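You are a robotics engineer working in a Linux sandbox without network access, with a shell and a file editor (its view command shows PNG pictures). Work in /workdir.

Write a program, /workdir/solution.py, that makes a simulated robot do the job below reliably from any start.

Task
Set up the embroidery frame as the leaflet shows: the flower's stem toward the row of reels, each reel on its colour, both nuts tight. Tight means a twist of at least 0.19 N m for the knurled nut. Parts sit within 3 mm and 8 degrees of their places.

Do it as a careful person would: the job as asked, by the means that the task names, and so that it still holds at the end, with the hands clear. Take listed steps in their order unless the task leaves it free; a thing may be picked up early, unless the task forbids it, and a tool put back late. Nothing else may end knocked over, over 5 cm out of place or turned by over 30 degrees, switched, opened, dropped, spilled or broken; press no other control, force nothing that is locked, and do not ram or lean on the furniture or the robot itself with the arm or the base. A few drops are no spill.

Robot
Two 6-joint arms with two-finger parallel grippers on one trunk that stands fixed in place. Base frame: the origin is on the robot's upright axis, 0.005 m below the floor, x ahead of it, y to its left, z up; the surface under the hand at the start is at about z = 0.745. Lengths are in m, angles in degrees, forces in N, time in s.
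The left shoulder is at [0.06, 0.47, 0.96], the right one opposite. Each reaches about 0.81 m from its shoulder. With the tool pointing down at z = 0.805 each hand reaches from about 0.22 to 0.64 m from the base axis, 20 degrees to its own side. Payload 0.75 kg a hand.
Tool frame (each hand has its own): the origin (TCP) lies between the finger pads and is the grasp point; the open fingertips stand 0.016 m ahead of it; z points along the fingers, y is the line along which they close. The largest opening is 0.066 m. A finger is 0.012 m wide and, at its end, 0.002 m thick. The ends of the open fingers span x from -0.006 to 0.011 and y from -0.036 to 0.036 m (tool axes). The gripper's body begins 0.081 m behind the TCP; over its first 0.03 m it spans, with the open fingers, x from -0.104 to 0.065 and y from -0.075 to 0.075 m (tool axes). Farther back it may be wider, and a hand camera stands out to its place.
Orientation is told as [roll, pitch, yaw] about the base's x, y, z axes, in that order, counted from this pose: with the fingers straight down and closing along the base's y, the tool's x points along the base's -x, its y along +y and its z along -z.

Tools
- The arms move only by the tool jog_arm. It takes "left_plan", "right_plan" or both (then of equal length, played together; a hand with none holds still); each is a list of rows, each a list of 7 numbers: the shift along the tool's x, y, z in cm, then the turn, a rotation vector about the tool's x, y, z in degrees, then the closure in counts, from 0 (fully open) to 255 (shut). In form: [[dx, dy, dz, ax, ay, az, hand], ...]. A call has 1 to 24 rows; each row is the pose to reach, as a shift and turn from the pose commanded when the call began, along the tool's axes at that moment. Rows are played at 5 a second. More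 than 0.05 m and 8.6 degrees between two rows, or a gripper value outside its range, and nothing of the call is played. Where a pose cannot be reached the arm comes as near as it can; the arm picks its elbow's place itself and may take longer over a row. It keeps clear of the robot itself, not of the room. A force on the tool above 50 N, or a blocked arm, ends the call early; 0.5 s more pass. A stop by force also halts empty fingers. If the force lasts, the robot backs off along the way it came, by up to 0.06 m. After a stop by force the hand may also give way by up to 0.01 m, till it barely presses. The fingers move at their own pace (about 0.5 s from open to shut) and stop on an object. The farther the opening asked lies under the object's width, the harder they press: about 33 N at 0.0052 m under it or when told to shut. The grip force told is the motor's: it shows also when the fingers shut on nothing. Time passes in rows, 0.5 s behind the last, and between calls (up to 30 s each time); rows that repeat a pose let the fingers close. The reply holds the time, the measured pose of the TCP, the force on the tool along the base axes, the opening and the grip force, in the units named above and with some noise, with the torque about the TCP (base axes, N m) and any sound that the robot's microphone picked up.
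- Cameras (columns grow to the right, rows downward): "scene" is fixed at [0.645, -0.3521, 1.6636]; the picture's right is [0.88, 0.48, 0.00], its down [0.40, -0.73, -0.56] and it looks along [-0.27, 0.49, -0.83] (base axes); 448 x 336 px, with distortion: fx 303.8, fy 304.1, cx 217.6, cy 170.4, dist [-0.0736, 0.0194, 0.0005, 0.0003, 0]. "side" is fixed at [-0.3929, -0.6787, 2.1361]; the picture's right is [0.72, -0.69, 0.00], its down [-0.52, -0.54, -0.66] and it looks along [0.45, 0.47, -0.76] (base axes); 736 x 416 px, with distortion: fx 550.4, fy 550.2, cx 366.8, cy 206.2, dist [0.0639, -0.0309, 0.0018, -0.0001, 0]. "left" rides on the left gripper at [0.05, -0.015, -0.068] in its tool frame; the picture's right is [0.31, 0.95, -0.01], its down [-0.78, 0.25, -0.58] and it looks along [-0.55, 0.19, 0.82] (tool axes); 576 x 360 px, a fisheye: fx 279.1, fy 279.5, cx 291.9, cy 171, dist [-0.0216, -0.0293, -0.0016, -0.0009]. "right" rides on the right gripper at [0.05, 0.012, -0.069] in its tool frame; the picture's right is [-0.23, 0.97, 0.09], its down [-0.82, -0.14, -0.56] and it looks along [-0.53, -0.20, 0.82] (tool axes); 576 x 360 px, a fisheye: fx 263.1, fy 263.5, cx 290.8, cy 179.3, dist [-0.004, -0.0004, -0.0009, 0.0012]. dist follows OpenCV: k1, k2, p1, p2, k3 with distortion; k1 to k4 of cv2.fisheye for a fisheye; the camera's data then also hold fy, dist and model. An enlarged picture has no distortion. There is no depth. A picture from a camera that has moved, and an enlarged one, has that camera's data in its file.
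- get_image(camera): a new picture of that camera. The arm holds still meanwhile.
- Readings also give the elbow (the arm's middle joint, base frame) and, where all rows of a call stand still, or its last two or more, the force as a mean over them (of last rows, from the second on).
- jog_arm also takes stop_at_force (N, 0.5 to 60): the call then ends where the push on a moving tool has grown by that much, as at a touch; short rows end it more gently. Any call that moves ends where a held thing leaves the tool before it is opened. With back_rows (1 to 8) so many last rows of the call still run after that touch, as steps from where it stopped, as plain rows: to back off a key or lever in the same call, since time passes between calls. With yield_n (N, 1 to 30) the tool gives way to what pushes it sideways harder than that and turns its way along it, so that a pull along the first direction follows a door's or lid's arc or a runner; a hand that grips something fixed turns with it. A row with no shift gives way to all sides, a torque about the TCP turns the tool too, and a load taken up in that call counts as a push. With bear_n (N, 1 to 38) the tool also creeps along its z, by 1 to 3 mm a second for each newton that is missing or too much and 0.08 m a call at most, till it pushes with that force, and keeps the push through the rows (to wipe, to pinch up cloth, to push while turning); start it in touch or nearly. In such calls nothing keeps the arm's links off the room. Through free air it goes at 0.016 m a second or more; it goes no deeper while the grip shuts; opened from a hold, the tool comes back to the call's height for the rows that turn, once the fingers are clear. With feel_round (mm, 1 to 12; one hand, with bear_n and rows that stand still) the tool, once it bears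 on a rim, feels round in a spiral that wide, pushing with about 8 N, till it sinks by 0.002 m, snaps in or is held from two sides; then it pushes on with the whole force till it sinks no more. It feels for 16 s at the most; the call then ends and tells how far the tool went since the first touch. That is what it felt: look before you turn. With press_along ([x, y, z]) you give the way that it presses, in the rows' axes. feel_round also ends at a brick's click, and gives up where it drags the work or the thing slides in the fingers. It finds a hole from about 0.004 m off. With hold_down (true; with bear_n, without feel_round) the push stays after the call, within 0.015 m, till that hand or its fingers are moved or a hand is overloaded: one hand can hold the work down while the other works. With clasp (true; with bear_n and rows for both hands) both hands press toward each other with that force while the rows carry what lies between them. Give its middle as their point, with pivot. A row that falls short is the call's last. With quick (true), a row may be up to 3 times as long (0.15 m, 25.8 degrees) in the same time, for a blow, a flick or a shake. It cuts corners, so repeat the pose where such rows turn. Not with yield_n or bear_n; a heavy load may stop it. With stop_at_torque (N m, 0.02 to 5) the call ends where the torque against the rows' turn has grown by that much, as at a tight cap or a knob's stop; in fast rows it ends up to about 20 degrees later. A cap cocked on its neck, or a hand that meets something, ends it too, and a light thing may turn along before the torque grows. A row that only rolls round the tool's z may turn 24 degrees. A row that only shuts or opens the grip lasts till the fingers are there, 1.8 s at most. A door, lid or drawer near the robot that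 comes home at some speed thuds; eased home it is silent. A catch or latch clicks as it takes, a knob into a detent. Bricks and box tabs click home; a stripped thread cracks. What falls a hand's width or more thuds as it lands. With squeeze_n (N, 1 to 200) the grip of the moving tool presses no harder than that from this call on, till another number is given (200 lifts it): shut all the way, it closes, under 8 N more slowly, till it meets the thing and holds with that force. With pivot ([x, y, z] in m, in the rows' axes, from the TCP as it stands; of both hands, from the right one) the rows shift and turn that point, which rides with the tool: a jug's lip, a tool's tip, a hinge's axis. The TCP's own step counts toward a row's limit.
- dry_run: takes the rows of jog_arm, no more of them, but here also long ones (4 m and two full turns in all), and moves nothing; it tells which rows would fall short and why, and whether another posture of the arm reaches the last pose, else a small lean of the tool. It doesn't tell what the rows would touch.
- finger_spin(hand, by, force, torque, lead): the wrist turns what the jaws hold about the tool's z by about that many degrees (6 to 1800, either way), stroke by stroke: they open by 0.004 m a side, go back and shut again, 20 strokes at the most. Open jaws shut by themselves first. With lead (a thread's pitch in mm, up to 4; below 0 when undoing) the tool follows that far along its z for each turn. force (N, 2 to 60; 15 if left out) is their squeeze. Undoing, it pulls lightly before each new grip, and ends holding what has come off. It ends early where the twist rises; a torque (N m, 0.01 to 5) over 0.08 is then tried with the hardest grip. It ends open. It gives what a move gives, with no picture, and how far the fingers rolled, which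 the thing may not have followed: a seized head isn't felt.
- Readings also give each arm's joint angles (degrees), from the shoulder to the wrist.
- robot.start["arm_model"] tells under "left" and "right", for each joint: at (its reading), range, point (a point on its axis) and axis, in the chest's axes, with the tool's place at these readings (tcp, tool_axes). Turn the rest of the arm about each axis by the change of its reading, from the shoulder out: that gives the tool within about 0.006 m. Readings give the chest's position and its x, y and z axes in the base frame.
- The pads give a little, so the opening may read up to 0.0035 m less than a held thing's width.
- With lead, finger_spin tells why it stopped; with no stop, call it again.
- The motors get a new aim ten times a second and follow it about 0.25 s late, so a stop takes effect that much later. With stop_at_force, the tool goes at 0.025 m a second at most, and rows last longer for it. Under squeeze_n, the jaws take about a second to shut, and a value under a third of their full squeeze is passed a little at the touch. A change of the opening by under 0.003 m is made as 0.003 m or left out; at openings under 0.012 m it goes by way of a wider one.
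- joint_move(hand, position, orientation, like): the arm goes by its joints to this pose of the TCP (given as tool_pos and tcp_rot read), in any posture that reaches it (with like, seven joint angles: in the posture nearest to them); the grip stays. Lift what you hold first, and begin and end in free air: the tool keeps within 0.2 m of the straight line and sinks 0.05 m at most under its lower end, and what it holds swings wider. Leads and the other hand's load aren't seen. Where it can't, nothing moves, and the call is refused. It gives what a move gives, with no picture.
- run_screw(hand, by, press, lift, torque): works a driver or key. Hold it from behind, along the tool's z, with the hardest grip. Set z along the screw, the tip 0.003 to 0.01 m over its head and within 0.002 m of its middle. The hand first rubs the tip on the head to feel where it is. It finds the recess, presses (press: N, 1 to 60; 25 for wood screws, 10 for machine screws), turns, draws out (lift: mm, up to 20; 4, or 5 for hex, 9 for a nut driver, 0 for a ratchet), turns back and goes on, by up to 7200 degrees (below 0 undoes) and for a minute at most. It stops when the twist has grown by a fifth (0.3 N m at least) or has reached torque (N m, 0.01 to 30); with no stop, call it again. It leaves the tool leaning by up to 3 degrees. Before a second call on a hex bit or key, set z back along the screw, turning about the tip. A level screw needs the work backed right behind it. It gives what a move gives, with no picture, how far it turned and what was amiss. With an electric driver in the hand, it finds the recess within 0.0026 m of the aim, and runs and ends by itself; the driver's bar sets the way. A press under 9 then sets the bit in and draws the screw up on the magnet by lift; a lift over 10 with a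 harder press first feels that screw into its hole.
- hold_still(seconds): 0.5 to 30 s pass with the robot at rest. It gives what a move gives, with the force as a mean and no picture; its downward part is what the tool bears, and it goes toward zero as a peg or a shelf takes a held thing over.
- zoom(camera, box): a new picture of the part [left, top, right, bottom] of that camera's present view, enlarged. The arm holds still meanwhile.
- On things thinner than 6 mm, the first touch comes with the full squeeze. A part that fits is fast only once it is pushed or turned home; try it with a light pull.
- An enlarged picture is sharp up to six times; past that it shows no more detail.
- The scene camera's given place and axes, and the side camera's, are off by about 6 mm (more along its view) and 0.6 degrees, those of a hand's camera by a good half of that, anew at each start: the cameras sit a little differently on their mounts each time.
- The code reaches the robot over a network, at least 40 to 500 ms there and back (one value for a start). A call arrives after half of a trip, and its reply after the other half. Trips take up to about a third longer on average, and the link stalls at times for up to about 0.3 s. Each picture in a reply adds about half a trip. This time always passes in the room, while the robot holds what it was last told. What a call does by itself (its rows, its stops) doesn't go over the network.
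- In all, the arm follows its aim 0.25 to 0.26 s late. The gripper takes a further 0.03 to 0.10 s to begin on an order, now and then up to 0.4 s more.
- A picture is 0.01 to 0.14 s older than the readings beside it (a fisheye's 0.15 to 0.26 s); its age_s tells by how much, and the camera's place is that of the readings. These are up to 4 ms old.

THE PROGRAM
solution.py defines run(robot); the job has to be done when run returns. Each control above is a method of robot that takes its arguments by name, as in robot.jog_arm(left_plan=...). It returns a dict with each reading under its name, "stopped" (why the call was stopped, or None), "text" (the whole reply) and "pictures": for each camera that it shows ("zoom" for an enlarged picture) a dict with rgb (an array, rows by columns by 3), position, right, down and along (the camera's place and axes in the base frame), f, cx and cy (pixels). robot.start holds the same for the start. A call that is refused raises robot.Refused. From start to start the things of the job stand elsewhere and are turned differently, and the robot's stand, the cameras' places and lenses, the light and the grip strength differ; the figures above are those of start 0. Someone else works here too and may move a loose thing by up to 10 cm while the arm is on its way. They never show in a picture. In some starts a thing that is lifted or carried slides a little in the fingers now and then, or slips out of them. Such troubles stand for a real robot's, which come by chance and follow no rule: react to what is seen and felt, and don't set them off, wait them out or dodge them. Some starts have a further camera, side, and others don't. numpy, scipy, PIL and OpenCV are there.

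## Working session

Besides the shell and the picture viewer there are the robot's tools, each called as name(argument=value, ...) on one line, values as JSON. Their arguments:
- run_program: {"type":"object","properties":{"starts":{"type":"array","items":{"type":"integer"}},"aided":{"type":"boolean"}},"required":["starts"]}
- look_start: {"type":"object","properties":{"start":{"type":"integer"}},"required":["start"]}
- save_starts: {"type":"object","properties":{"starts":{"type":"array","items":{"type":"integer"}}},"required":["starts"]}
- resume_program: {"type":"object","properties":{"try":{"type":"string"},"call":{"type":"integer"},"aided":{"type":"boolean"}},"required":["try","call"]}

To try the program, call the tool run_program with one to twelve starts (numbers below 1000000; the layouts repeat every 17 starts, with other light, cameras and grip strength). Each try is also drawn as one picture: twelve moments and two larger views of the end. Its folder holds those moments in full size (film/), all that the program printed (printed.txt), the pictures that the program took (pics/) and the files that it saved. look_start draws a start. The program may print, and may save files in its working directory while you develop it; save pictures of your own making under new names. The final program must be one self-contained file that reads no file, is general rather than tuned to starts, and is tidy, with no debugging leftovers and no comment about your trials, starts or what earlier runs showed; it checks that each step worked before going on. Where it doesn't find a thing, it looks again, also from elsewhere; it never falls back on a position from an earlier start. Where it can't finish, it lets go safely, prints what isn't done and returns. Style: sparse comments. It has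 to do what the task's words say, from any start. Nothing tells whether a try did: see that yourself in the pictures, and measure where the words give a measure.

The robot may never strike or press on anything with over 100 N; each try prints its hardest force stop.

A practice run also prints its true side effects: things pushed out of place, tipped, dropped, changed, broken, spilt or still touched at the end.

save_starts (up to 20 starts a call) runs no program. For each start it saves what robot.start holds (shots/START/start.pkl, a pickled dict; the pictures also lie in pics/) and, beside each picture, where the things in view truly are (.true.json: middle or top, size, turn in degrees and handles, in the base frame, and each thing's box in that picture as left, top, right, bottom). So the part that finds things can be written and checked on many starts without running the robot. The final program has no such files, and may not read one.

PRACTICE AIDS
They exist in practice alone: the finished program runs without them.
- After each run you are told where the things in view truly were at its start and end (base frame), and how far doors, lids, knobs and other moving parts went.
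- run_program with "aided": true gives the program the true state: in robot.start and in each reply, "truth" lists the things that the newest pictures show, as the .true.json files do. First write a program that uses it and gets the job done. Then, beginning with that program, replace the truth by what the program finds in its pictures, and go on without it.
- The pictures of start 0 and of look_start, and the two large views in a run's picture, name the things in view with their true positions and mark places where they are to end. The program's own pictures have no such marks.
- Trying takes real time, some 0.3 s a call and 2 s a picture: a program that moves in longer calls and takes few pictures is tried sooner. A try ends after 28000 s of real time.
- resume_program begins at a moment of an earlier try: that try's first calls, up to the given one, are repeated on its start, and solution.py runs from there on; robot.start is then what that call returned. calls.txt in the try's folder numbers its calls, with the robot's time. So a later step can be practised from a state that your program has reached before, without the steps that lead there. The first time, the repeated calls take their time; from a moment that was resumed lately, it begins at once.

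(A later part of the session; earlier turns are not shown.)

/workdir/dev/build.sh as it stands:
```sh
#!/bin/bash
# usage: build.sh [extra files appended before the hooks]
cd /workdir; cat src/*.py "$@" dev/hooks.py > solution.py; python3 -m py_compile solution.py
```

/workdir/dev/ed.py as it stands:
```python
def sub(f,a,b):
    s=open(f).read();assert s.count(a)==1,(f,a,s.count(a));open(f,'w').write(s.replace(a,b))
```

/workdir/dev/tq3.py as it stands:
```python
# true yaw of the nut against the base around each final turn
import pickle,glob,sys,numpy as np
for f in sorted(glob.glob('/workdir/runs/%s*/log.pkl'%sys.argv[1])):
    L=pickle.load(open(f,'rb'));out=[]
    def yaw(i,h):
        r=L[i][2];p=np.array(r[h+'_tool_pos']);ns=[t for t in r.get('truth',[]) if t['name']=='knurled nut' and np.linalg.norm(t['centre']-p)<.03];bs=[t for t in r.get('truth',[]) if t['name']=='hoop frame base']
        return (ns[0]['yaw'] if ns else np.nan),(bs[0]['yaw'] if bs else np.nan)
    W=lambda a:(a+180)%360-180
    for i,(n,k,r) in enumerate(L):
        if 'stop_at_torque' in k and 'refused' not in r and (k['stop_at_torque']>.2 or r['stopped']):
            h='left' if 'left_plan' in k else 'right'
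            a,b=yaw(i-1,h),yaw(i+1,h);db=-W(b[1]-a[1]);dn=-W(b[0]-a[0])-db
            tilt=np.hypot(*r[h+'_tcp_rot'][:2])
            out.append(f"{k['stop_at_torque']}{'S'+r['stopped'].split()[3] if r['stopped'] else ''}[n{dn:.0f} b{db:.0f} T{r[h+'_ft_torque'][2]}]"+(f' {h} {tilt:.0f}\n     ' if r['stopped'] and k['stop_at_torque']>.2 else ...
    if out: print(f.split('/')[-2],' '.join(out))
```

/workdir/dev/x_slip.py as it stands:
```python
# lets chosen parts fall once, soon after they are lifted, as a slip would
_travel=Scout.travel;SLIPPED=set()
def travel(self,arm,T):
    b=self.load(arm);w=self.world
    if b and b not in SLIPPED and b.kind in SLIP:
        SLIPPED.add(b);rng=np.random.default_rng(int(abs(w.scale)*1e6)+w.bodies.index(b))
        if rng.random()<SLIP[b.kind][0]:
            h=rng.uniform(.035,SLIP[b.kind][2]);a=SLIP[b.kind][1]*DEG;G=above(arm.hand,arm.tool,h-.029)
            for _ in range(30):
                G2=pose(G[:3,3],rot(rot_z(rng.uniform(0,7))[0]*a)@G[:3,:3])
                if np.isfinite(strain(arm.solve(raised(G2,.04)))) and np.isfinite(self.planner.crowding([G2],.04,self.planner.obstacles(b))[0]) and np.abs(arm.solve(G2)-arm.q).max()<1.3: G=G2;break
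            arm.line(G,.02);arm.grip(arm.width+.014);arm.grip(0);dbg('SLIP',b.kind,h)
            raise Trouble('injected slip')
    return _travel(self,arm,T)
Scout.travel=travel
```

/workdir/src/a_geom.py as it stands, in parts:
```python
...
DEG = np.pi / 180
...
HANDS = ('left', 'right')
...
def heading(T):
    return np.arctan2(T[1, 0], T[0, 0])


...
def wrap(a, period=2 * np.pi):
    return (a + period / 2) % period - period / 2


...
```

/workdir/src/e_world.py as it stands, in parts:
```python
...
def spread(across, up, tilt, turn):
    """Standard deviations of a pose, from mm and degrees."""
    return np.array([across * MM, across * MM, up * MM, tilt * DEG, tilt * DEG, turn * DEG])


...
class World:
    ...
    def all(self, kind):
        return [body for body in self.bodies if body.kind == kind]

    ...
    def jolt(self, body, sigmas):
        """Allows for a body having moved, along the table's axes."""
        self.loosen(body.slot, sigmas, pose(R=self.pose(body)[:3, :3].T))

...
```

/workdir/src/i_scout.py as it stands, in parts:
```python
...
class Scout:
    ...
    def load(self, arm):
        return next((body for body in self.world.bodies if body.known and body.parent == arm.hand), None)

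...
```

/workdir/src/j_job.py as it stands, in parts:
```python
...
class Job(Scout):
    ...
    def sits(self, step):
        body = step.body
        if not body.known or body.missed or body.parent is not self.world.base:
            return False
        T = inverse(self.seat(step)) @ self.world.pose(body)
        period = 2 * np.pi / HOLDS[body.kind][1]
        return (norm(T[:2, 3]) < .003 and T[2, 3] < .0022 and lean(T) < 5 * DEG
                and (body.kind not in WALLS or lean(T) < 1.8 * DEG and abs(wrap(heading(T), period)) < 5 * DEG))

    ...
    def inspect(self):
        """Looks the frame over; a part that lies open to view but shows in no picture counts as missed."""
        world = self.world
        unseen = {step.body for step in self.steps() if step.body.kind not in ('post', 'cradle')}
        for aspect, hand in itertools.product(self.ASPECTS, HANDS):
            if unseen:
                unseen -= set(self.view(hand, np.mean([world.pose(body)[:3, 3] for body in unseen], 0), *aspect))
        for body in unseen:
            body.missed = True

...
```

```bash
cd /workdir && python3 - <<'E'
import pickle,numpy as np
for run,a in (('027_start117',273),('027_start107',370),('021_start104',296)):
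    L=pickle.load(open(f'runs/{run}/log.pkl','rb'));last=None;print(run)
    for i,(n,k,r) in enumerate(L):
        T={t['name']:t for t in r.get('truth',[])}
        if i>=a and 'hooped flower embroidery' in T and 'hoop frame base' in T:
            h,b,g=T['hooped flower embroidery'],T['hoop frame base'],T.get('clamp ring',{})
            d=(h['yaw']-b['yaw']+180)%360-180
            if d!=last: print('  ',i,n,[x for x in k if x!='camera'],d,h['centre'],h['tilt'],b['centre'],b['yaw'],b['tilt'],g.get('centre'),g.get('tilt'))
            last=d
E
grep "turn \|MARK" runs/027_start117/dbg.txt | awk -F'[][ ]' '$2>=273' | cut -c1-60 | tr '\n' ';' | sed 's/ [0-9]*s\]/]/g; s/ w 0.0[0-9]* Tz//g; s/ bef[a-z (0-9.,]*;/;/g' | cut -c1-2000
```

```text
027_start117
   273 get_image [] 0.0 [0.383, 0.012, 0.82] 0 [0.415, 0.02, 0.79] 104.0 0 [0.514, 0.276, 0.736] 0
   456 jog_arm ['right_plan'] -1.0 [0.384, 0.01, 0.82] 0 [0.415, 0.019, 0.79] 105.0 0 [0.383, 0.011, 0.833] 0
   479 jog_arm ['left_plan', 'stop_at_torque'] -3.0 [0.382, 0.01, 0.82] 0 [0.415, 0.019, 0.79] 105.0 0 [0.383, 0.011, 0.833] 0
   492 jog_arm ['left_plan'] -6.0 [0.384, 0.01, 0.82] 0 [0.414, 0.019, 0.79] 105.0 0 [0.383, 0.011, 0.833] 0
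027_start107
   370 get_image [] 0.0 [0.408, 0.036, 0.827] 0 [0.413, 0.071, 0.796] 172.0 0 [0.567, 0.362, 0.74] 0
   511 jog_arm ['left_plan', 'stop_at_torque'] 1.0 [0.411, 0.036, 0.827] 0 [0.417, 0.07, 0.796] 171.0 0 [0.411, 0.037, 0.841] 0
   517 jog_arm ['left_plan', 'stop_at_torque'] 0.0 [0.412, 0.038, 0.827] 0 [0.418, 0.072, 0.796] 172.0 0 [0.412, 0.038, 0.841] 0
   554 jog_arm ['left_plan'] 1.0 [0.413, 0.038, 0.827] 0 [0.419, 0.072, 0.796] 171.0 0 [0.413, 0.038, 0.841] 0
   555 jog_arm ['left_plan', 'stop_at_torque'] 0.0 [0.413, 0.038, 0.827] 0 [0.419, 0.072, 0.796] 172.0 0 [0.413, 0.038, 0.841] 0
   564 jog_arm ['left_plan'] 1.0 [0.413, 0.038, 0.827] 0 [0.419, 0.072, 0.796] 171.0 0 [0.413, 0.038, 0.841] 0
   565 jog_arm ['left_plan', 'stop_at_torque'] 0.0 [0.412, 0.039, 0.827] 0 [0.418, 0.072, 0.796] 172.0 0 [0.413, 0.039, 0.841] 0
   566 jog_arm ['left_plan'] 3.0 [0.415, 0.038, 0.827] 0 [0.418, 0.072, 0.796] 172.0 0 [0.413, 0.039, 0.841] 0
   573 jog_arm ['left_plan'] 4.0 [0.416, 0.038, 0.827] 0 [0.42, 0.072, 0.796] 171.0 0 [0.414, 0.039, 0.841] 0
   578 jog_arm ['left_plan'] 3.0 [0.416, 0.038, 0.827] 0 [0.42, 0.072, 0.796] 171.0 0 [0.414, 0.038, 0.841] 0
   579 jog_arm ['left_plan', 'stop_at_torque'] 4.0 [0.417, 0.038, 0.827] 0 [0.421, 0.072, 0.796] 171.0 0 [0.415, 0.038, 0.841] 0
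   587 jog_arm ['left_plan'] 3.0 [0.417, 0.038, 0.827] 0 [0.42, 0.073, 0.796] 172.0 0 [0.415, 0.039, 0.841] 0
   589 jog_arm ['left_plan'] 4.0 [0.417, 0.038, 0.827] 0 [0.421, 0.073, 0.796] 171.0 0 [0.416, 0.039, 0.841] 0
   597 jog_arm ['left_plan', 'stop_at_torque'] 3.0 [0.418, 0.038, 0.827] 0 [0.421, 0.073, 0.796] 171.0 0 [0.416, 0.039, 0.841] 0
   598 jog_arm ['left_plan'] 4.0 [0.418, 0.038, 0.827] 0 [0.421, 0.073, 0.796] 171.0 0 [0.416, 0.039, 0.841] 0
   602 jog_arm ['left_plan', 'stop_at_torque'] 3.0 [0.419, 0.038, 0.827] 0 [0.423, 0.073, 0.796] 171.0 0 [0.417, 0.038, 0.841] 0
   607 jog_arm ['left_plan', 'stop_at_torque'] 4.0 [0.419, 0.039, 0.827] 0 [0.422, 0.074, 0.796] 171.0 0 [0.417, 0.039, 0.841] 0
   617 jog_arm ['left_plan', 'stop_at_torque'] 3.0 [0.418, 0.039, 0.827] 0 [0.421, 0.074, 0.796] 172.0 0 [0.416, 0.039, 0.841] 0
   651 jog_arm ['right_plan'] 4.0 [0.418, 0.039, 0.827] 0 [0.421, 0.073, 0.796] 172.0 0 [0.416, 0.039, 0.841] 0
   653 jog_arm ['right_plan', 'stop_at_torque'] 3.0 [0.417, 0.039, 0.827] 0 [0.421, 0.074, 0.796] 172.0 0 [0.416, 0.039, 0.841] 0
   676 jog_arm ['left_plan', 'stop_at_torque'] 4.0 [0.418, 0.039, 0.827] 0 [0.421, 0.073, 0.796] 172.0 0 [0.416, 0.039, 0.841] 0
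   731 jog_arm ['left_plan', 'stop_at_torque'] 3.0 [0.417, 0.039, 0.827] 0 [0.42, 0.073, 0.796] 172.0 0 [0.415, 0.039, 0.841] 0
021_start104
   296 get_image [] 1.0 [0.507, -0.015, 0.817] 0 [0.479, -0.007, 0.79] -107.0 0 [0.725, 0.225, 0.742] 0
   349 jog_arm ['left_plan'] 0.0 [0.508, -0.015, 0.817] 0 [0.48, -0.007, 0.79] -107.0 0 [0.509, -0.017, 0.83] 1
   377 jog_arm ['right_plan'] -1.0 [0.51, -0.017, 0.817] 0 [0.479, -0.008, 0.79] -107.0 0 [0.508, -0.017, 0.829] 0
   412 jog_arm ['left_plan', 'stop_at_torque'] 0.0 [0.511, -0.015, 0.817] 0 [0.481, -0.006, 0.79] -107.0 0 [0.51, -0.014, 0.829] 0
   417 jog_arm ['left_plan', 'stop_at_torque'] -1.0 [0.512, -0.015, 0.817] 0 [0.483, -0.007, 0.79] -107.0 0 [0.511, -0.015, 0.829] 0
   426 jog_arm ['left_plan', 'stop_at_torque'] 0.0 [0.512, -0.014, 0.817] 0 [0.482, -0.006, 0.79] -107.0 0 [0.51, -0.014, 0.829] 0
   433 jog_arm ['left_plan', 'stop_at_torque'] -1.0 [0.513, -0.015, 0.817] 0 [0.483, -0.006, 0.79] -107.0 0 [0.511, -0.014, 0.829] 0
   439 jog_arm ['left_plan'] 0.0 [0.513, -0.016, 0.817] 0 [0.483, -0.007, 0.79] -108.0 0 [0.512, -0.016, 0.829] 0
   447 jog_arm ['left_plan'] -1.0 [0.513, -0.016, 0.817] 0 [0.483, -0.006, 0.79] -107.0 0 [0.511, -0.015, 0.829] 0
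   448 jog_arm ['left_plan', 'stop_at_torque'] 0.0 [0.514, -0.016, 0.817] 0 [0.483, -0.007, 0.79] -108.0 0 [0.512, -0.016, 0.829] 0
   533 jog_arm ['left_plan', 'stop_at_torque'] -1.0 [0.517, -0.014, 0.817] 0 [0.487, -0.004, 0.79] -108.0 0 [0.515, -0.014, 0.829] 0
   541 jog_arm ['left_plan', 'stop_at_torque'] 0.0 [0.518, -0.015, 0.817] 0 [0.489, -0.005, 0.79] -109.0 0 [0.517, -0.015, 0.829] 0
   590 jog_arm ['left_plan', 'stop_at_torque'] -1.0 [0.52, -0.014, 0.817] 0 [0.49, -0.003, 0.79] -109.0 0 [0.519, -0.013, 0.829] 0
   600 jog_arm ['left_plan', 'stop_at_torque'] 0.0 [0.521, -0.014, 0.817] 0 [0.491, -0.004, 0.791] -108.0 0 [0.519, -0.014, 0.829] 0
   681 jog_arm ['right_plan', 'stop_at_torque'] -1.0 [0.524, -0.012, 0.817] 0 [0.494, -0.002, 0.79] -107.0 0 [0.522, -0.012, 0.829] 0
   699 jog_arm ['right_plan', 'stop_at_torque'] 0.0 [0.525, -0.011, 0.817] 0 [0.495, -0.002, 0.79] -107.0 0 [0.524, -0.011, 0.829] 0
   727 jog_arm ['right_plan', 'stop_at_torque'] -1.0 [0.525, -0.013, 0.817] 0 [0.495, -0.004, 0.79] -107.0 0 [0.524, -0.013, 0.829] 0
   751 jog_arm ['right_plan', 'stop_at_torque'] 0.0 [0.535, -0.016, 0.817] 0 [0.507, -0.002, 0.79] -116.0 0 [0.534, -0.016, 0.829] 0
   760 jog_arm ['right_plan', 'stop_at_torque'] -1.0 [0.535, -0.017, 0.817] 0 [0.506, -0.004, 0.79] -116.0 0 [0.533, -0.017, 0.829] 0
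   769 jog_arm ['right_plan', 'stop_at_torque'] 0.0 [0.534, -0.018, 0.817] 0 [0.506, -0.004, 0.79] -116.0 0 [0.532, -0.018, 0.829] 0
   777 jog_arm ['right_plan'] -1.0 [0.533, -0.019, 0.817] 0 [0.505, -0.005, 0.79] -117.0 0 [0.531, -0.019, 0.829] 0
   785 jog_arm ['right_plan'] 0.0 [0.533, -0.019, 0.817] 0 [0.505, -0.006, 0.79] -117.0 0 [0.531, -0.019, 0.829] 0
[273] === MARK advance ring;[313] === MARK advance nut;[337] turn 142 0.13 stop False 0.06;[340] === MARK advance nut;[350] turn 330 0.13 stop False 0.03;[359] turn 330 0.13 stop False 0.04;[366] turn 330 0.13 stop False 0.03;[374] turn 330 0.13 stop False 0.01;[381] turn 330 0.13 stop False -0.02;[388] turn 330 0.13 stop False -0.01;[395] turn 330 0.13 stop False 0.02;[404] turn 330 0.13 stop True -0.37;[411] turn 24 0.29 stop False 0.27;[416] turn 330 0.13 stop True -0.2;[422] turn 24 0.25 stop False 0.3;[427] turn 330 0.13 stop True -0.25;[433] turn 24 0.21 stop True -0.12;[437] === MARK advance nut;[458] turn 37 0.13 stop False 0.13;[461] === MARK advance nut;[473] turn 322 0.13 stop False 0.12;[480] turn 322 0.13 stop False 0.1;[487] turn 322 0.13 stop False 0.11;[494] turn 322 0.13 stop False 0.06;[503] turn 322 0.13 stop False 0.1;[510] turn 322 0.13 stop False 0.07;[517] turn 322 0.13 stop False 0.09;[528] turn 322 0.13 stop True -0.14;[540] turn 24 0.29 stop True -0.02;[593] === MARK end;
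```

```bash
cd /workdir && python3 dev/tq3.py 027_start12[15] | fold -w 230; awk -F'[][ ]' '$2>=352 && $2<=385' runs/027_start115/dbg.txt | grep -v "nudge" | sed 's/see \([a-z]*\) .*\(ring:[0-9./]*\)[^|]*/see \1 \2/' | cut -c1-170
```

```text
027_start121 0.13S2[n0 b-0 T-0.16] 0.29[n1 b-0 T0.21] 0.13S2[n0 b-1 T-0.14] 0.25[n1 b-0 T0.28] 0.13S3[n1 b-1 T-0.2] 0.21[n1 b-0 T0.22] 0.13S2[n0 b-1 T-0.09] 0.29[n1 b-0 T0.16] 0.13S2[n0 b-0 T-0.18] 0.25[n0 b-0 T0.15] 0.13S2[n1 b-1
 T-0.09] 0.21[n1 b-0 T0.12] 0.13S2[n0 b-1 T-0.15] 0.21S3[n-1 b-0 T-0.15] left 23
      0.13S5[n17 b-0 T-0.16] 0.29[n3 b-0 T0.14] 0.13S3[n1 b-0 T-0.22] 0.25[n0 b-0 T0.19] 0.13S3[n1 b-0 T-0.17] 0.21[n1 b-0 T0.11] 0.13S3[n0 b1 T-0.23] 0.21S12[n0 b-0 T-0.06] right 2
     
027_start125 0.13S18[n103 b-0 T-0.33] 0.29S8[n2 b-0 T-0.18] left 9
      0.13S12[n83 b-0 T-0.4] 0.29[n3 b-0 T0.21] 0.13S3[n5 b-0 T-0.17] 0.25[n1 b-0 T0.2] 0.13S2[n0 b-0 T-0.24] 0.21[n1 b-0 T0.23] 0.13S2[n0 b-0 T-0.3] 0.21[n1 b-0 T0.29] 0.13S2[n0 b-0 T-0.35] 0.2S6[n0 b-0 T-0.01]
[352 619s]     moved left 2 miss [-1.   0.9  0.1 -0.  -0.  -0. ] F [0.2, 0.1, -6.6]
[355 632s]     moved left 30 miss [ 0.8  3.1 -0.4 -0.1 -0.1  0.2] F [3.8, 0.9, 3.6]
[356 633s]   grip left 26.8 -> 27.0 0.1
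[357 633s]   see left ring:0.76/159
[358 635s]     moved left 2 miss [-0.3 -0.9  0.1  0.  -0.2 -0.1] F [4.0, 0.4, 2.9]
[359 636s]     moved left 3 miss [ 0.8  0.8  0.7  0.1 -0.  -0.1] F [-14.9, -1.0, 3.9]
[360 637s]     moved left 1 miss [ 0.2  0.3  0.2  0.  -0.1 -0.2] F [-8.2, -0.2, 3.0]
[361 638s]   grip left 0.0 -> 13.2 33.0
[362 640s] STOPPED jog_arm stopped in row 7 (left hand): the held thing left the tool
[362 640s] TROUBLE the left arm was stopped in row 7 (left hand): the held thing left the tool; the commanded pose is now the measured one
[363 641s]   grip left 26.8 -> 27.0 0.0
[364 644s]     moved left 7 miss [-1.2  0.6 -6.6  0.2  0.7  0.3] F [0.4, 0.2, -6.8]
[366 648s]     moved left 10 miss [-0.2 -0.6 -0.7  0.1 -0.1 -0.2] F [16.6, -1.2, 1.2]
[367 649s]   grip left 66.0 -> 66.0 0.1
[368 649s]   see left ring:0.11/200
[368 649s]   found ring 0 ring err [ 0.1 -0.6  0.2] tilt 0.0/0 yaw 161.7/162.0
[369 652s]     moved left 10 miss [-1.4  1.5  0.2  0.  -0.   0. ] F [10.1, -2.2, 3.4]
[370 652s]   see left ring:0.85/176
[370 652s] === MARK advance ring
[370 652s] carry ring left cost 0.3 tilt -9 True [0.477, 0.175, 0.839] tips 0 0 w 0.015
[371 658s]     moved left 21 miss [ 0.  -0.1 -1.8 -0.1 -0.1  0.2] F [1.7, 0.2, 3.2]
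[372 659s]   grip left 26.8 -> 27.0 0.1
[373 659s]   see left ring:0.78/162
[374 660s]     moved left 2 miss [ 0.1  0.2 -0.9  0.1  0.2 -0.1] F [-16.2, -0.7, 2.7]
[375 662s]     moved left 3 miss [-1.2 -0.3 -2.1 -0.   0.3  0.1] F [-4.6, 0.7, 4.1]
[376 663s]     moved left 1 miss [ 0.9 -1.2  0.6 -0.  -0.4 -0.1] F [19.2, 2.6, -6.3]
[377 664s]     moved left 1 miss [-1.8 -1.  -1.9 -0.1  0.1 -0. ] F [14.9, 1.2, -3.3]
[378 665s]     moved left 1 miss [-1.8 -0.9 -1.4 -0.   0.3 -0.1] F [2.8, 0.4, -2.7]
[379 666s]     moved left 1 miss [-2.3 -0.7 -1.3  0.   0.5 -0.1] F [-7.8, -0.5, -1.6]
[380 667s]     moved left 1 miss [-0.5 -0.9  0.9 -0.2  0.1 -0.2] F [12.3, 0.8, -5.6]
[381 668s]   grip left 0.0 -> 12.9 32.8
[382 670s]     moved left 6 miss [ 0.1 -0.2  0.1 -0.   0.3 -0.1] F [1.4, 0.0, -6.7]
[383 670s]   see left ring:0.83/119| ring err [0.4 0.2 0.1] tilt 0.6/0 yaw -20.3/160.0 doubt 0.70
[384 672s]     moved left 7 miss [ 1.6 -0.9  0.4  0.  -0.  -0.1] F [-0.4, 0.3, -6.8]
```

```bash
cd /workdir && awk -F'[][ ]' '$2>=319 && $2<=570' runs/027_start125/dbg.txt | grep "thrust\|coax\|carry\|TROUBLE\|ring err" | sed 's/see \([a-z]* *z\?\).*\(ring:[0-9./]*\)[^|]*/\1 \2/; s/ [0-9]*s\]/]/; s/  */ /g' | cut -c1-130 | awk '/thrust|coax|carry|TROUBLE/{print last; print; last=""; next}{last=$0}' | grep -v '^$' | head -70
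```

```text
[319] carry ring left cost 2.2 tilt 26 True [0.447, 0.205, 0.824] tips 0 0 w 0.014
[339] left ring:0.87/136| ring err [ 0.4 -0.3 -0.2] tilt 1.3/1 yaw 104.6/105.0 doubt 0.49
[339] thrust ring 0.4 [0. 0.] True [-0.8 0.5 -4.2] [-1.6 -0.3 -7.8]
[353] right z ring:0.80/204| ring err [ 0.4 -0.4 -0.6] tilt 1.6/2 yaw 104.8/105.0 doubt 0.23
[353] thrust ring 0.28 [0. 0.] False [1.5 0.5 0.2] [ 1.1 0. -0. ]
[356] right z ring:0.81/209| ring err [ 0.4 -0.5 -0.6] tilt 3.1/3 yaw 104.9/105.0 doubt 0.23
[356] coax ring False [1.6 0.5 0.2] [1.3 0.1 0.1]
[370] scene z ring:0.36/147| ring err [1.3 0.1 0.2] tilt 0.6/1 yaw 105.1/105.0 doubt 0.45
[370] thrust ring 0.28 [0. 0.] False [ 0.8 0.4 -1.8] [ 1. 0.6 -0.4]
[373] right z ring:0.73/202| ring err [ 0.7 -0.4 -0.1] tilt 1.1/1 yaw 105.0/105.0 doubt 0.23
[373] coax ring False [ 0.7 -0.3 -5. ] [ 0.7 -0.3 -1.6]
[384] right z ring:0.81/207| ring err [ 0.4 -0.3 -0.3] tilt 1.0/1 yaw 105.0/105.0 doubt 0.21
[384] thrust ring 0.28 [0. 0.] False [ 0.4 -0.3 -3.1] [ 0.3 -0.3 -0.1]
[387] right z ring:0.81/204| ring err [ 0.2 -0.2 -0.6] tilt 1.4/1 yaw 105.0/105.0 doubt 0.22
[387] coax ring False [ 1.2 0.2 -3.9] [1. 0.1 0.2]
[398] scene z ring:0.37/158| ring err [ 1.6 -0.3 0.2] tilt 0.6/0 yaw 104.2/105.0 doubt 0.41
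[398] thrust ring 0.28 [0.5 0. ] False [2.2 1.3 0. ] [ 0.6 -0.5 1.7]
[401] right z ring:0.81/207| ring err [ 1.1 -0.5 -0.5] tilt 0.7/1 yaw 104.5/105.0 doubt 0.21
[401] coax ring False [1.9 0.8 0.3] [ 0.5 -0.8 0.1]
[408] right z ring:0.58/219| ring err [ 1.3 0. -0. ] tilt 0.4/0 yaw 104.5/105.0 doubt 0.21
[408] thrust ring 0.28 [0.2 0.5] False [1.6 1.2 0.2] [ 0.3 -0.4 1.2]
[411] right z ring:0.73/214| ring err [ 0.2 0.5 -0.2] tilt 0.8/1 yaw 105.2/106.0 doubt 0.21
[411] coax ring False [1.3 0. 0.2] [ 1.2 -0.1 0.8]
[424] right z ring:0.72/216| ring err [ 0.9 0.7 -0.3] tilt 0.5/0 yaw 104.4/105.0 doubt 0.21
[424] thrust ring 0.28 [-0.4 0.3] False [1.7 0.8 0.1] [-0. -1.2 0.8]
[427] right z ring:0.75/221| ring err [0.3 0.6 0.2] tilt 0.5/1 yaw 105.4/106.0 doubt 0.20
[427] coax ring False [ 1.2 -0.1 0.3] [1.4 0.1 1.5]
[442] right z ring:0.74/215| ring err [ 0.2 -0.7 -0.4] tilt 0.8/1 yaw 105.0/105.0 doubt 0.21
[442] thrust ring 0.28 [-0.4 -0.3] False [ 0.9 -0.4 0.1] [ 0.3 -1.1 0.4]
[445] right z ring:0.82/208| ring err [ 0.7 -0.6 -0.6] tilt 1.3/1 yaw 105.2/106.0 doubt 0.21
[445] coax ring False [ 1. -0.3 0.2] [ 0.9 -0.4 -0. ]
[456] right z ring:0.68/218| ring err [ 1. 0.3 -0.9] tilt 0.5/1 yaw 104.3/104.0 doubt 0.20
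[456] thrust ring 0.28 [ 0.2 -0.5] False [1.7 0.5 0.2] [ 0.4 -1. 1.5]
[459] right z ring:0.81/211| ring err [ 1.1 0.4 -0.5] tilt 0.1/0 yaw 104.3/105.0 doubt 0.20
[459] coax ring False [1.7 0.7 0.2] [ 0.4 -0.9 0.3]
[468] right z ring:0.83/207| ring err [ 0.9 0.1 -0.6] tilt 0.9/1 yaw 104.3/105.0 doubt 0.21
[468] thrust ring 0.28 [0.8 0. ] False [1.6 0.3 0.2] [ 0.6 -0.9 -0.1]
[471] right z ring:0.80/210| ring err [ 0.6 -0. -0.7] tilt 2.1/2 yaw 104.7/105.0 doubt 0.21
[471] coax ring False [ 1.2 -0.3 0.2] [ 0.8 -0.8 -0.1]
[484] right z ring:0.72/220| ring err [ 0.9 0.1 -0.3] tilt 0.2/0 yaw 104.1/104.0 doubt 0.20
[484] thrust ring 0.28 [0. 0.8] False [1.7 0.5 0.2] [ 0.3 -1.2 0.7]
[487] right z ring:0.78/218| ring err [ 1.2 0.2 -0.6] tilt 0.4/1 yaw 104.3/105.0 doubt 0.20
[487] coax ring False [1.7 0.5 0.2] [ 0.7 -0.7 -0.1]
[499] right z ring:0.75/229| ring err [ 0.5 0.1 -0.2] tilt 0.9/1 yaw 104.3/105.0 doubt 0.20
[499] thrust ring 0.28 [-0.8 0. ] False [ 1.1 -0.2 0.2] [ 0.2 -1.1 2.8]
[502] right z ring:0.70/226| ring err [ 0.6 -0. -0.8] tilt 0.5/1 yaw 104.4/105.0 doubt 0.20
[502] coax ring False [ 1.1 -0.3 0.2] [ 0.5 -1.1 1.6]
[512] right z ring:0.72/226| ring err [ 1.6 -0.1 0.1] tilt 0.5/0 yaw 104.0/104.0 doubt 0.20
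[512] thrust ring 0.28 [-0. -0.8] False [ 1.3 -0.1 0.2] [ 0.3 -1.2 1.6]
[515] right z ring:0.74/218| ring err [ 0.7 -0.1 -0.4] tilt 0.2/0 yaw 104.0/104.0 doubt 0.20
[515] coax ring False [ 1.3 -0.1 0.2] [ 0.4 -1.1 0.5]
[515] TROUBLE the ring does not go on
[523] placed ring err [1.1 0.1 0.1] tilt 0.0/0 yaw 53.8/54.0 [-1.9 -1.1 -0. -0. -0. -0.3]
[531] carry ring left cost 1.7 tilt 26 True [0.45, 0.202, 0.824] tips 0 0 w 0.014
[557] left ring:0.86/141| ring err [ 0.7 0.4 -0.1] tilt 1.1/1 yaw 104.4/104.0 doubt 0.46
[557] thrust ring 0.4 [0. 0.] True [-0.6 0.3 -4.5] [-1.1 -0.2 -7.2]
[567] right z ring:0.64/223| ring err [ 1.5 0.3 -0.5] tilt 1.7/2 yaw 104.5/105.0 doubt 0.22
[567] thrust ring 0.28 [0. 0.] False [ 0. 0.7 -1.1] [-0.4 0.4 -6.5]
[569] left ring:0.82/132| ring err [ 1. 0.2 -0.4] tilt 1.2/1 yaw 104.6/105.0 doubt 0.50
[569] coax ring True [ 0.9 -0.1 -5.4] [ 1.1 0.1 -7.9]
```

```bash
cd /workdir && python3 - <<'E'
import sys;sys.path.insert(0,'dev')
from ed import sub
sub('src/j_job.py',"abs(wrap(heading(T), period)) < 5 * DEG))","abs(wrap(heading(T), period)) < 7.5 * DEG))")
sub('src/j_job.py',"""        for aspect, hand in itertools.product(self.ASPECTS, HANDS):
            if unseen:
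""","""        world.jolt(*world.all('hoop'), spread(.7, 0, 0, 3))
        for aspect, hand in itertools.product(self.ASPECTS, HANDS):
            if unseen:
""")
E
echo "SLIP={'post':(.6,20,.08),'cradle':(.8,0,.11),'hoop':(.8,0,.11),'ring':(.8,0,.11),'nut':(.9,10,.11)}" > dev/x_s2.py; dev/build.sh dev/x_slip.py dev/x_s2.py && echo built; for r in runs/027_*; do echo -n "$r: "; a=$(grep -n "seat error" $r/dbg.txt | tail -1 | cut -d: -f1); tail -n +$a $r/dbg.txt | grep -c " see "; done | tr '\n' ' '
```

```text
built
runs/027_start105: 1 runs/027_start107: 11 runs/027_start109: 2 runs/027_start113: 3 runs/027_start115: 2 runs/027_start116: 3 runs/027_start117: 16 runs/027_start119: 2 runs/027_start120: 1 runs/027_start121: 1 runs/027_start125: 2 runs/027_start131: 1 
```

run_program(starts=[139,140,143,144,145,146], aided=true)

```text
start 139: the program ran to its end; ended at 2610 s after 1298 calls; force stops 0; side effects: none; picture: runs/028_start139/film.png
truly, at the start (base frame, m): hoop frame base middle [0.436, 0.093, 0.792], turned -82.0 degrees; frame post middle [0.454, -0.3, 0.759], turned -130.0 degrees; frame post middle [0.634, -0.281, 0.759], turned -114.0 degrees; hoop cradle middle [0.306, 0.342, 0.744], turned -66.0 degrees; hooped flower embroidery middle [0.57, -0.125, 0.741], turned -47.0 degrees; clamp ring middle [0.598, 0.41, 0.738], turned 45.0 degrees; pink floss reel middle [0.293, -0.002, 0.753], turned -71.0 degrees; green floss reel middle [0.517, -0.309, 0.753], turned 152.0 degrees; yellow floss reel middle [0.312, -0.061, 0.753], turned -66.0 degrees; pincushion middle [0.406, -0.086, 0.752], turned -154.0 degrees; knurled nut middle [0.416, -0.253, 0.741], turned -148.0 degrees; knurled nut middle [0.353, -0.282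, 0.741], turned -55.0 degrees; embroidery frame leaflet middle [0.725, 0.024, 0.866], turned -81.0 degrees
truly, at the end (base frame, m): hoop frame base middle [0.435, 0.092, 0.792], turned -81.0 degrees; frame post middle [0.454, 0.188, 0.783], turned 112.0 degrees; frame post middle [0.482, 0.006, 0.783], turned -71.0 degrees; hoop cradle middle [0.469, 0.097, 0.819], turned 99.0 degrees; hooped flower embroidery middle [0.469, 0.097, 0.821], turned -81.0 degrees; clamp ring middle [0.469, 0.098, 0.835], turned 99.0 degrees; pink floss reel middle [0.344, 0.182, 0.777], turned -3.0 degrees; green floss reel middle [0.351, 0.137, 0.777], turned -49.0 degrees; yellow floss reel middle [0.358, 0.09, 0.777], turned -57.0 degrees; pincushion middle [0.375, 0.006, 0.777], turned -146.0 degrees; knurled nut middle [0.294, -0.003, 0.741], turned -120.0 degrees; knurled nut middle [0.454, 0.189, 0.855], turned -17.0 degrees; grey thread cone middle [0.637, -0.394, 0.791], turned -31.0 degrees; blank card middle [0.502, -0.677, 0.746], turned -72.0 degrees
Stopped: the left hand presses on something.
Not done: nut, nut.
calls 1298, real 2747 s, cpu 301 s

start 140: the program ran to its end; ended at 2123 s after 1009 calls; force stops 0; side effects: none; picture: runs/028_start140/film.png
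truly, at the start (base frame, m): hoop frame base middle [0.433, 0.048, 0.803], turned -79.0 degrees; frame post middle [0.56, -0.116, 0.768], turned -84.0 degrees; frame post middle [0.35, -0.311, 0.768], turned -62.0 degrees; hoop cradle middle [0.307, 0.343, 0.752], turned -105.0 degrees; hooped flower embroidery middle [0.611, 0.35, 0.749], turned 108.0 degrees; clamp ring middle [0.496, -0.264, 0.746], turned 124.0 degrees; yellow floss reel middle [0.304, -0.137, 0.761], turned 2.0 degrees; green floss reel middle [0.491, -0.126, 0.761], turned 28.0 degrees; pink floss reel middle [0.257, -0.218, 0.761], turned -65.0 degrees; pincushion middle [0.352, -0.174, 0.761], turned -43.0 degrees; knurled nut middle [0.362, -0.239, 0.749], turned -19.0 degrees; knurled nut middle [0.283, -0.33, 0.749], turned -133.0 degrees; embroidery frame leaflet middle [0.697, -0.054, 0.874], turned -88.0 degrees
truly, at the end (base frame, m): hoop frame base middle [0.433, 0.049, 0.803], turned -79.0 degrees; frame post middle [0.486, -0.039, 0.794], turned -58.0 degrees; frame post middle [0.447, 0.15, 0.794], turned 54.0 degrees; hoop cradle middle [0.467, 0.055, 0.831], turned 102.0 degrees; hooped flower embroidery middle [0.467, 0.056, 0.833], turned -78.0 degrees; clamp ring middle [0.466, 0.056, 0.848], turned 101.0 degrees; yellow floss reel middle [0.332, 0.138, 0.787], turned 58.0 degrees; green floss reel middle [0.342, 0.091, 0.787], turned 39.0 degrees; pink floss reel middle [0.351, 0.043, 0.787], turned -128.0 degrees; pincushion middle [0.374, -0.045, 0.786], turned -31.0 degrees; knurled nut middle [0.218, -0.067, 0.054], turned 143.0 degrees; knurled nut middle [0.448, 0.15, 0.861], turned 66.0 degrees; grey thread cone middle [0.544, -0.516, 0.804], turned 150.0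 degrees; blank card middle [0.426, -0.714, 0.754], turned -69.0 degrees
Stopped: the nut is nowhere to be seen.
Not done: nut.
calls 1009, real 2515 s, cpu 279 s

start 143: the program ran to its end; ended at 1910 s after 905 calls; force stops 0; side effects: none; picture: runs/028_start143/film.png
truly, at the start (base frame, m): hoop frame base middle [0.471, 0.04, 0.791], turned -102.0 degrees; frame post middle [0.43, -0.326, 0.759], turned 98.0 degrees; frame post middle [0.372, -0.151, 0.759], turned -13.0 degrees; hoop cradle middle [0.391, 0.332, 0.744], turned -96.0 degrees; hooped flower embroidery middle [0.504, -0.199, 0.742], turned -67.0 degrees; clamp ring middle [0.658, 0.327, 0.739], turned -174.0 degrees; green floss reel middle [0.272, -0.307, 0.753], turned 37.0 degrees; pink floss reel middle [0.337, -0.119, 0.753], turned -121.0 degrees; yellow floss reel middle [0.328, -0.185, 0.753], turned -130.0 degrees; pincushion middle [0.295, -0.231, 0.752], turned 2.0 degrees; knurled nut middle [0.283, -0.09, 0.741], turned 99.0 degrees; knurled nut middle [0.349, -0.278, 0.741], turned -170.0 degrees; embroidery frame leaflet middle [0.718, -0.057, 0.867], turned -96.0 degrees
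truly, at the end (base frame, m): hoop frame base middle [0.478, 0.04, 0.791], turned -104.0 degrees; frame post middle [0.487, -0.054, 0.782], turned -127.0 degrees; frame post middle [0.53, 0.119, 0.782], turned -27.0 degrees; hoop cradle middle [0.509, 0.032, 0.817], turned -104.0 degrees; hooped flower embroidery middle [0.51, 0.033, 0.819], turned -104.0 degrees; clamp ring middle [0.509, 0.032, 0.832], turned 76.0 degrees; green floss reel middle [0.431, 0.154, 0.776], turned 81.0 degrees; pink floss reel middle [0.42, 0.111, 0.776], turned -151.0 degrees; yellow floss reel middle [0.409, 0.068, 0.776], turned -58.0 degrees; pincushion middle [0.391, -0.014, 0.776], turned 3.0 degrees; knurled nut middle [0.531, 0.119, 0.844], turned 154.0 degrees; knurled nut middle [0.488, -0.053, 0.844], turned -87.0 degrees; black thread cone middle [0.423, 0.607, 0.794], turned -134.0 degrees; blank card middle [0.273, -0.67, 0.747], turned -85.0 degrees
The frame is set up.
calls 905, real 1997 s, cpu 111 s

start 144: the program ran to its end; ended at 2056 s after 919 calls; force stops 0; side effects: hf nut0 on the floor; picture: runs/028_start144/film.png
truly, at the start (base frame, m): hoop frame base middle [0.463, 0.057, 0.808], turned -99.0 degrees; frame post middle [0.415, -0.317, 0.774], turned -176.0 degrees; frame post middle [0.388, -0.241, 0.774], turned 95.0 degrees; hoop cradle middle [0.4, 0.357, 0.758], turned -98.0 degrees; hooped flower embroidery middle [0.528, -0.195, 0.756], turned -105.0 degrees; clamp ring middle [0.592, 0.307, 0.753], turned -107.0 degrees; yellow floss reel middle [0.563, -0.357, 0.767], turned 157.0 degrees; green floss reel middle [0.288, -0.342, 0.767], turned 160.0 degrees; pink floss reel middle [0.406, -0.186, 0.767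], turned 174.0 degrees; pincushion middle [0.393, -0.369, 0.767], turned 24.0 degrees; knurled nut middle [0.333, -0.174, 0.755], turned -129.0 degrees; knurled nut middle [0.351, -0.329, 0.755], turned 59.0 degrees; embroidery frame leaflet middle [0.739, -0.067, 0.88], turned -90.0 degrees
truly, at the end (base frame, m): hoop frame base middle [0.462, 0.058, 0.808], turned -99.0 degrees; frame post middle [0.51, 0.147, 0.799], turned -15.0 degrees; frame post middle [0.481, -0.04, 0.799], turned -19.0 degrees; hoop cradle middle [0.496, 0.053, 0.836], turned 81.0 degrees; hooped flower embroidery middle [0.496, 0.053, 0.838], turned -99.0 degrees; clamp ring middle [0.496, 0.053, 0.852], turned -99.0 degrees; yellow floss reel middle [0.4, 0.174, 0.793], turned -106.0 degrees; green floss reel middle [0.392, 0.128, 0.793], turned 62.0 degrees; pink floss reel middle [0.385, 0.081, 0.793], turned 136.0 degrees; pincushion middle [0.376, -0.009, 0.792], turned 15.0 degrees; knurled nut middle [-1.488, -1.08, 0.021], turned -157.0 degrees; knurled nut middle [0.51, 0.147, 0.865], turned 142.0 degrees; blank card middle [0.382, -0.673, 0.76], turned -89.0 degrees
truly, parts that move: pink mailer right inner wall turns from 90 (shut) to 0 (open) degrees: 0 at the start, 0 to 0 on the way, 0 at the end
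Stopped: the nut is nowhere to be seen.
Not done: nut.
calls 919, real 1818 s, cpu 228 s

start 145: the program ran to its end; ended at 1571 s after 780 calls; force stops 0; side effects: none; picture: runs/028_start145/film.png
truly, at the start (base frame, m): hoop frame base middle [0.379, 0.101, 0.794], turned -84.0 degrees; frame post middle [0.318, -0.097, 0.765], turned 16.0 degrees; frame post middle [0.357, -0.204, 0.765], turned -48.0 degrees; hoop cradle middle [0.265, 0.37, 0.751], turned -108.0 degrees; hooped flower embroidery middle [0.464, -0.101, 0.749], turned 17.0 degrees; clamp ring middle [0.503, 0.391, 0.746], turned 35.0 degrees; yellow floss reel middle [0.365, -0.143, 0.759], turned 95.0 degrees; green floss reel middle [0.501, 0.201, 0.759], turned -135.0 degrees; pink floss reel middle [0.547, -0.242, 0.759], turned -99.0 degrees; pincushion middle [0.385, -0.322, 0.758], turned 2.0 degrees; knurled nut middle [0.37, -0.267, 0.748], turned -90.0 degrees; knurled nut middle [0.524, -0.173, 0.748], turned 14.0 degrees; embroidery frame leaflet middle [0.676, 0.082, 0.874], turned -78.0 degrees; pencil cup middle [0.628, -0.358, 0.789], turned -166.0 degrees
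truly, at the end (base frame, m): hoop frame base middle [0.381, 0.103, 0.794], turned -85.0 degrees; frame post middle [0.404, 0.188, 0.787], turned 21.0 degrees; frame post middle [0.418, 0.022, 0.787], turned 65.0 degrees; hoop cradle middle [0.411, 0.105, 0.819], turned -85.0 degrees; hooped flower embroidery middle [0.411, 0.106, 0.821], turned -85.0 degrees; clamp ring middle [0.411, 0.105, 0.833], turned -85.0 degrees; yellow floss reel middle [0.304, 0.189, 0.781], turned 39.0 degrees; green floss reel middle [0.307, 0.147, 0.781], turned -160.0 degrees; pink floss reel middle [0.311, 0.106, 0.781], turned -49.0 degrees; pincushion middle [0.321, 0.028, 0.781], turned 124.0 degrees; knurled nut middle [0.404, 0.189, 0.845], turned -154.0 degrees; knurled nut middle [0.419, 0.023, 0.845], turned -46.0 degrees; blank card middle [0.46, -0.585, 0.754], turned -47.0 degrees; pencil cup middle [0.628, -0.358, 0.789], turned -166.0 degrees
The frame is set up.
calls 780, real 1665 s, cpu 111 s

start 146: the program ran to its end; ended at 2126 s after 996 calls; force stops 0; side effects: none; picture: runs/028_start146/film.png
truly, at the start (base frame, m): hoop frame base middle [0.394, -0.106, 0.802], turned -90.0 degrees; frame post middle [0.39, -0.446, 0.771], turned -83.0 degrees; frame post middle [0.265, -0.34, 0.771], turned -64.0 degrees; hoop cradle middle [0.306, 0.207, 0.756], turned -78.0 degrees; hooped flower embroidery middle [0.52, -0.36, 0.754], turned -46.0 degrees; clamp ring middle [0.543, 0.224, 0.751], turned 48.0 degrees; yellow floss reel middle [0.545, -0.117, 0.765], turned 1.0 degrees; green floss reel middle [0.35, -0.276, 0.765], turned 51.0 degrees; pink floss reel middle [0.384, -0.337, 0.765], turned 27.0 degrees; pincushion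 middle [0.402, -0.278, 0.764], turned 87.0 degrees; knurled nut middle [0.387, -0.514, 0.754], turned -93.0 degrees; knurled nut middle [0.455, -0.492, 0.754], turned 178.0 degrees; embroidery frame leaflet middle [0.695, -0.174, 0.879], turned -86.0 degrees
truly, at the end (base frame, m): 
truly, parts that move: pink mailer right inner wall turns from 90 (shut) to 0 (open) degrees: 0 at the start, 0 to 0 on the way, 0 at the end
Stopped: the nut is nowhere to be seen.
Not done: nut.
calls 996, real 2044 s, cpu 264 s
```

```bash
cd /workdir && for s in 139 140 143 144 145 146; do echo "## $s"; grep "SLIP\|TROUBLE\|TIPPED\|found nut\|SURVEY\|carry nut" runs/028_start$s/dbg.txt | grep -v "injected" | awk '/SLIP/{f=1} f' | sed 's/ [0-9]*s\]/]/; s/  */ /g; s/\(SLIP [a-z]* 0\.[0-9][0-9]\)[0-9]*/\1/; s/found \([a-z]*\) \([0-9]\) [a-z]* /found \1 \2 /; s/ w 0.*//' | cut -c1-80 | head -42 | tr '\n' ';' | fold -w 240; echo; done
```

```text
## 139
[160] SLIP post 0.04;[166] TIPPED frame post [0.482, -0.303, 0.747] 90;[184] TIPPED frame post [0.298, -0.113, 0.767] 90;[265] SLIP post 0.04;[271] TIPPED frame post [0.613, -0.272, 0.747] 90;[345] SLIP cradle 0.10;[414] SLIP hoop 0.09;[510
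] carry nut right cost 0.0 tilt -0 False [0.29, 0.0, 0.733] tips 0 0;[529] SLIP nut 0.03;[535] found nut 0 ;[537] carry nut right cost 0.2 tilt -0 False [0.29, 0.0, 0.733] tips 0 0;[549] TIPPED knurled nut [0.365, -0.347, 0.772] 180;[553] T
IPPED knurled nut [0.292, -0.001, 0.762] 179;[558] carry nut left cost 0.0 tilt -0 True [0.451, 0.192, 0.848] tips 0 0;[578] TIPPED knurled nut [0.457, 0.187, 0.879] 179;[587] TIPPED knurled nut [0.454, 0.189, 0.856] 180;[595] TROUBLE the n
ut is not on its rod;[595] SURVEY;[605] found nut 0 err [ 2.9 0.5 -0.1] tilt 0.0/0;[605] found nut 0 err [ 136.7 72.7 -114.1] tilt 0.0/180;[641] found nut 1 err [ 62.3 172.3 -108.5] tilt 90.0/180;[685] found nut 1 err [218.3 142.9 5.5] tilt
 90.0/0;[736] carry nut right cost 0.0 tilt -0 False [0.29, 0.0, 0.733] tips 0 0;[755] carry nut left cost 0.0 tilt -0 True [0.45, 0.191, 0.848] tips 0 0;[803] TROUBLE the left hand presses on something;[818] carry nut left cost 0.0 tilt -0
 True [0.45, 0.191, 0.848] tips 0 0;[893] TROUBLE the left hand presses on something;[900] SURVEY;[909] found nut 0 err [ 0.4 -0.9 -0.1] tilt 0.0/0;[911] found nut 0 err [ 137.4 74.3 -114.1] tilt 0.0/180;[963] found nut 1 err [336.3 -94.4 5
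.5] tilt 90.0/0;[986] found nut 1 err [ 1.6 -1.6 5.5] tilt 90.0/0;[991] carry nut left cost 0.0 tilt -0 True [0.45, 0.192, 0.848] tips 0 0;[1049] TROUBLE the left hand presses on something;[1064] carry nut left cost 0.0 tilt -0 True [0.45, 
0.192, 0.849] tips 0 0;[1124] TROUBLE the left hand presses on something;[1131] SURVEY;[1140] found nut 0 err [-1.2 -1.9 -0.8] tilt 0.0/0;[1142] found nut 0 err [ 140.6 77.5 -114.7] tilt 0.0/180;[1154] found nut 0 err [ 93.5 105.9 -114.5] t
ilt 0.0/180;[1173] found nut 1 err [ 154.3 27.5 -108.8] tilt 90.0/180;[1177] carry nut left cost 0.0 tilt -0 True [0.454, 0.192, 0.845] tips 0 0;
## 140
[269] SLIP cradle 0.06;[331] SLIP hoop 0.08;[347] TROUBLE the hoop is not in the fingers as it should be;[354] SURVEY;[364] found nut 0 err [-0.5 1.5 0.3] tilt 0.0/0;[364] found nut 0 err [-1.6 1.4 0.3] tilt 0.0/0;[465] carry nut right cost
 0.0 tilt -0 False [0.28, 0.0, 0.74] tips 0 0;[478] SLIP nut 0.09;[484] TIPPED knurled nut [0.218, -0.067, 0.054] 180;[577] TROUBLE the nut is nowhere to be seen;[577] SURVEY;[585] found nut 0 err [-1.8 2.3 0.3] tilt 0.0/0;[680] carry nut r
ight cost 0.1 tilt -9 False [0.28, 0.0, 0.74] tips 0 0;[701] carry nut left cost 0.0 tilt -0 True [0.456, 0.146, 0.861] tips 0 0;[800] TROUBLE the nut is nowhere to be seen;[800] SURVEY;[905] TROUBLE the nut is nowhere to be seen;[905] SURV
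EY;[1007] TROUBLE the nut is nowhere to be seen;
## 143
[235] SLIP post 0.06;[241] TIPPED frame post [0.374, -0.257, 0.747] 90;[323] SLIP cradle 0.04;[388] SLIP hoop 0.04;[405] TROUBLE the hoop is not in the fingers as it should be;[413] SURVEY;[423] found nut 0 err [-0. 0.7 0.9] tilt 0.0/0;[425
] found nut 0 err [-0.9 2.2 0.9] tilt 0.0/0;[453] TROUBLE the right arm was stopped in row 7 (right hand): the held thing le;[470] TROUBLE the hoop is not in the fingers as it should be;[471] TROUBLE the right arm was stopped in row 7 (righ
t hand): the held thing le;[472] SURVEY;[481] found nut 0 err [-0.3 0.1 0.9] tilt 0.0/0;[483] found nut 0 err [-0.5 1.8 0.9] tilt 0.0/0;[543] SLIP ring 0.08;[589] carry nut left cost 0.4 tilt 18 True [0.52, 0.119, 0.845] tips 0 0;[718] carr
y nut right cost 0.6 tilt 18 True [0.485, -0.053, 0.845] tips 0 0;[737] SLIP nut 0.04;[743] found nut 0 err [-0.6 0. 0.9] tilt 0.0/0;[745] carry nut right cost 0.5 tilt 18 True [0.485, -0.053, 0.845] tips 0 0;
## 144
[175] SLIP post 0.06;[181] TIPPED frame post [0.457, -0.331, 0.761] 90;[199] TIPPED frame post [0.33, -0.114, 0.795] 180;[225] TIPPED frame post [0.511, 0.146, 0.914] 180;[232] TIPPED frame post [0.511, 0.145, 0.89] 180;[255] SLIP post 0.06
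;[261] TIPPED frame post [0.416, -0.283, 0.761] 90;[277] TIPPED frame post [0.303, -0.093, 0.793] 179;[295] TIPPED frame post [0.482, -0.043, 0.914] 180;[396] SLIP ring 0.04;[440] carry nut left cost 2.2 tilt 33 True [0.509, 0.149, 0.866] t
ips 0 0;[454] TROUBLE the fingers do not get round the nut;[462] carry nut left cost 2.3 tilt 33 True [0.509, 0.149, 0.866] tips 0 0;[477] SLIP nut 0.08;[478] SURVEY;[484] TIPPED knurled nut [-1.488, -1.08, 0.021] 90;[489] found nut 0 err [
 0.3 -0.8 0.3] tilt 0.0/0;[579] carry nut right cost 0.0 tilt -0 False [0.29, 0.0, 0.746] tips 0 0;[599] carry nut left cost 0.1 tilt 9 True [0.508, 0.149, 0.865] tips 0 0;[718] TROUBLE the nut is nowhere to be seen;[718] SURVEY;[819] TROUB
LE the nut is nowhere to be seen;[819] SURVEY;[917] TROUBLE the nut is nowhere to be seen;
## 145
[197] SLIP post 0.06;[203] TIPPED frame post [0.335, -0.204, 0.753] 90;[214] TIPPED frame post [0.334, -0.205, 0.782] 90;[218] TIPPED frame post [0.419, -0.198, 0.787] 180;[237] TIPPED frame post [0.417, 0.022, 0.891] 180;[270] SLIP cradle 
0.06;[332] SLIP hoop 0.04;[350] TROUBLE the hoop is not in the fingers as it should be;[357] SURVEY;[371] found nut 0 err [-1.8 0.2 -0.2] tilt 0.0/0;[371] found nut 0 err [-1.6 -0.2 -0.2] tilt 0.0/0;[431] SLIP ring 0.08;[479] carry nut righ
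t cost 0.0 tilt -0 False [0.3, -0.07, 0.741] tips 0 0;[500] carry nut left cost 0.2 tilt 9 True [0.4, 0.185, 0.844] tips 0 0;[627] carry nut right cost 0.4 tilt 18 True [0.418, 0.02, 0.845] tips 0 0;[645] SLIP nut 0.05;[651] found nut 0 err
 [-2. 0.1 -0.2] tilt 0.0/0;[653] carry nut right cost 0.5 tilt 18 True [0.418, 0.021, 0.845] tips 0 0;
## 146
[156] SLIP post 0.07;[162] TIPPED frame post [0.261, -0.31, 0.759] 90;[177] TIPPED frame post [0.51, -0.475, 0.78] 90;[296] SLIP cradle 0.08;[350] SLIP hoop 0.07;[407] SLIP ring 0.08;[448] carry nut right cost 0.4 tilt 9 True [0.425, -0.015
, 0.855] tips 0 0;[465] SLIP nut 0.07;[488] found nut 1 ;[492] found nut 0 ;[497] carry nut right cost 1.1 tilt 9 True [0.425, -0.015, 0.855] tips 0 0;[500] TROUBLE the nut is not where it was;[500] SURVEY;[522] found nut 0 ;[606] carry nut
 right cost 0.5 tilt 9 True [0.425, -0.015, 0.855] tips 0 0;[785] TROUBLE the nut is nowhere to be seen;[785] SURVEY;[890] TROUBLE the nut is nowhere to be seen;[890] SURVEY;[994] TROUBLE the nut is nowhere to be seen;
```

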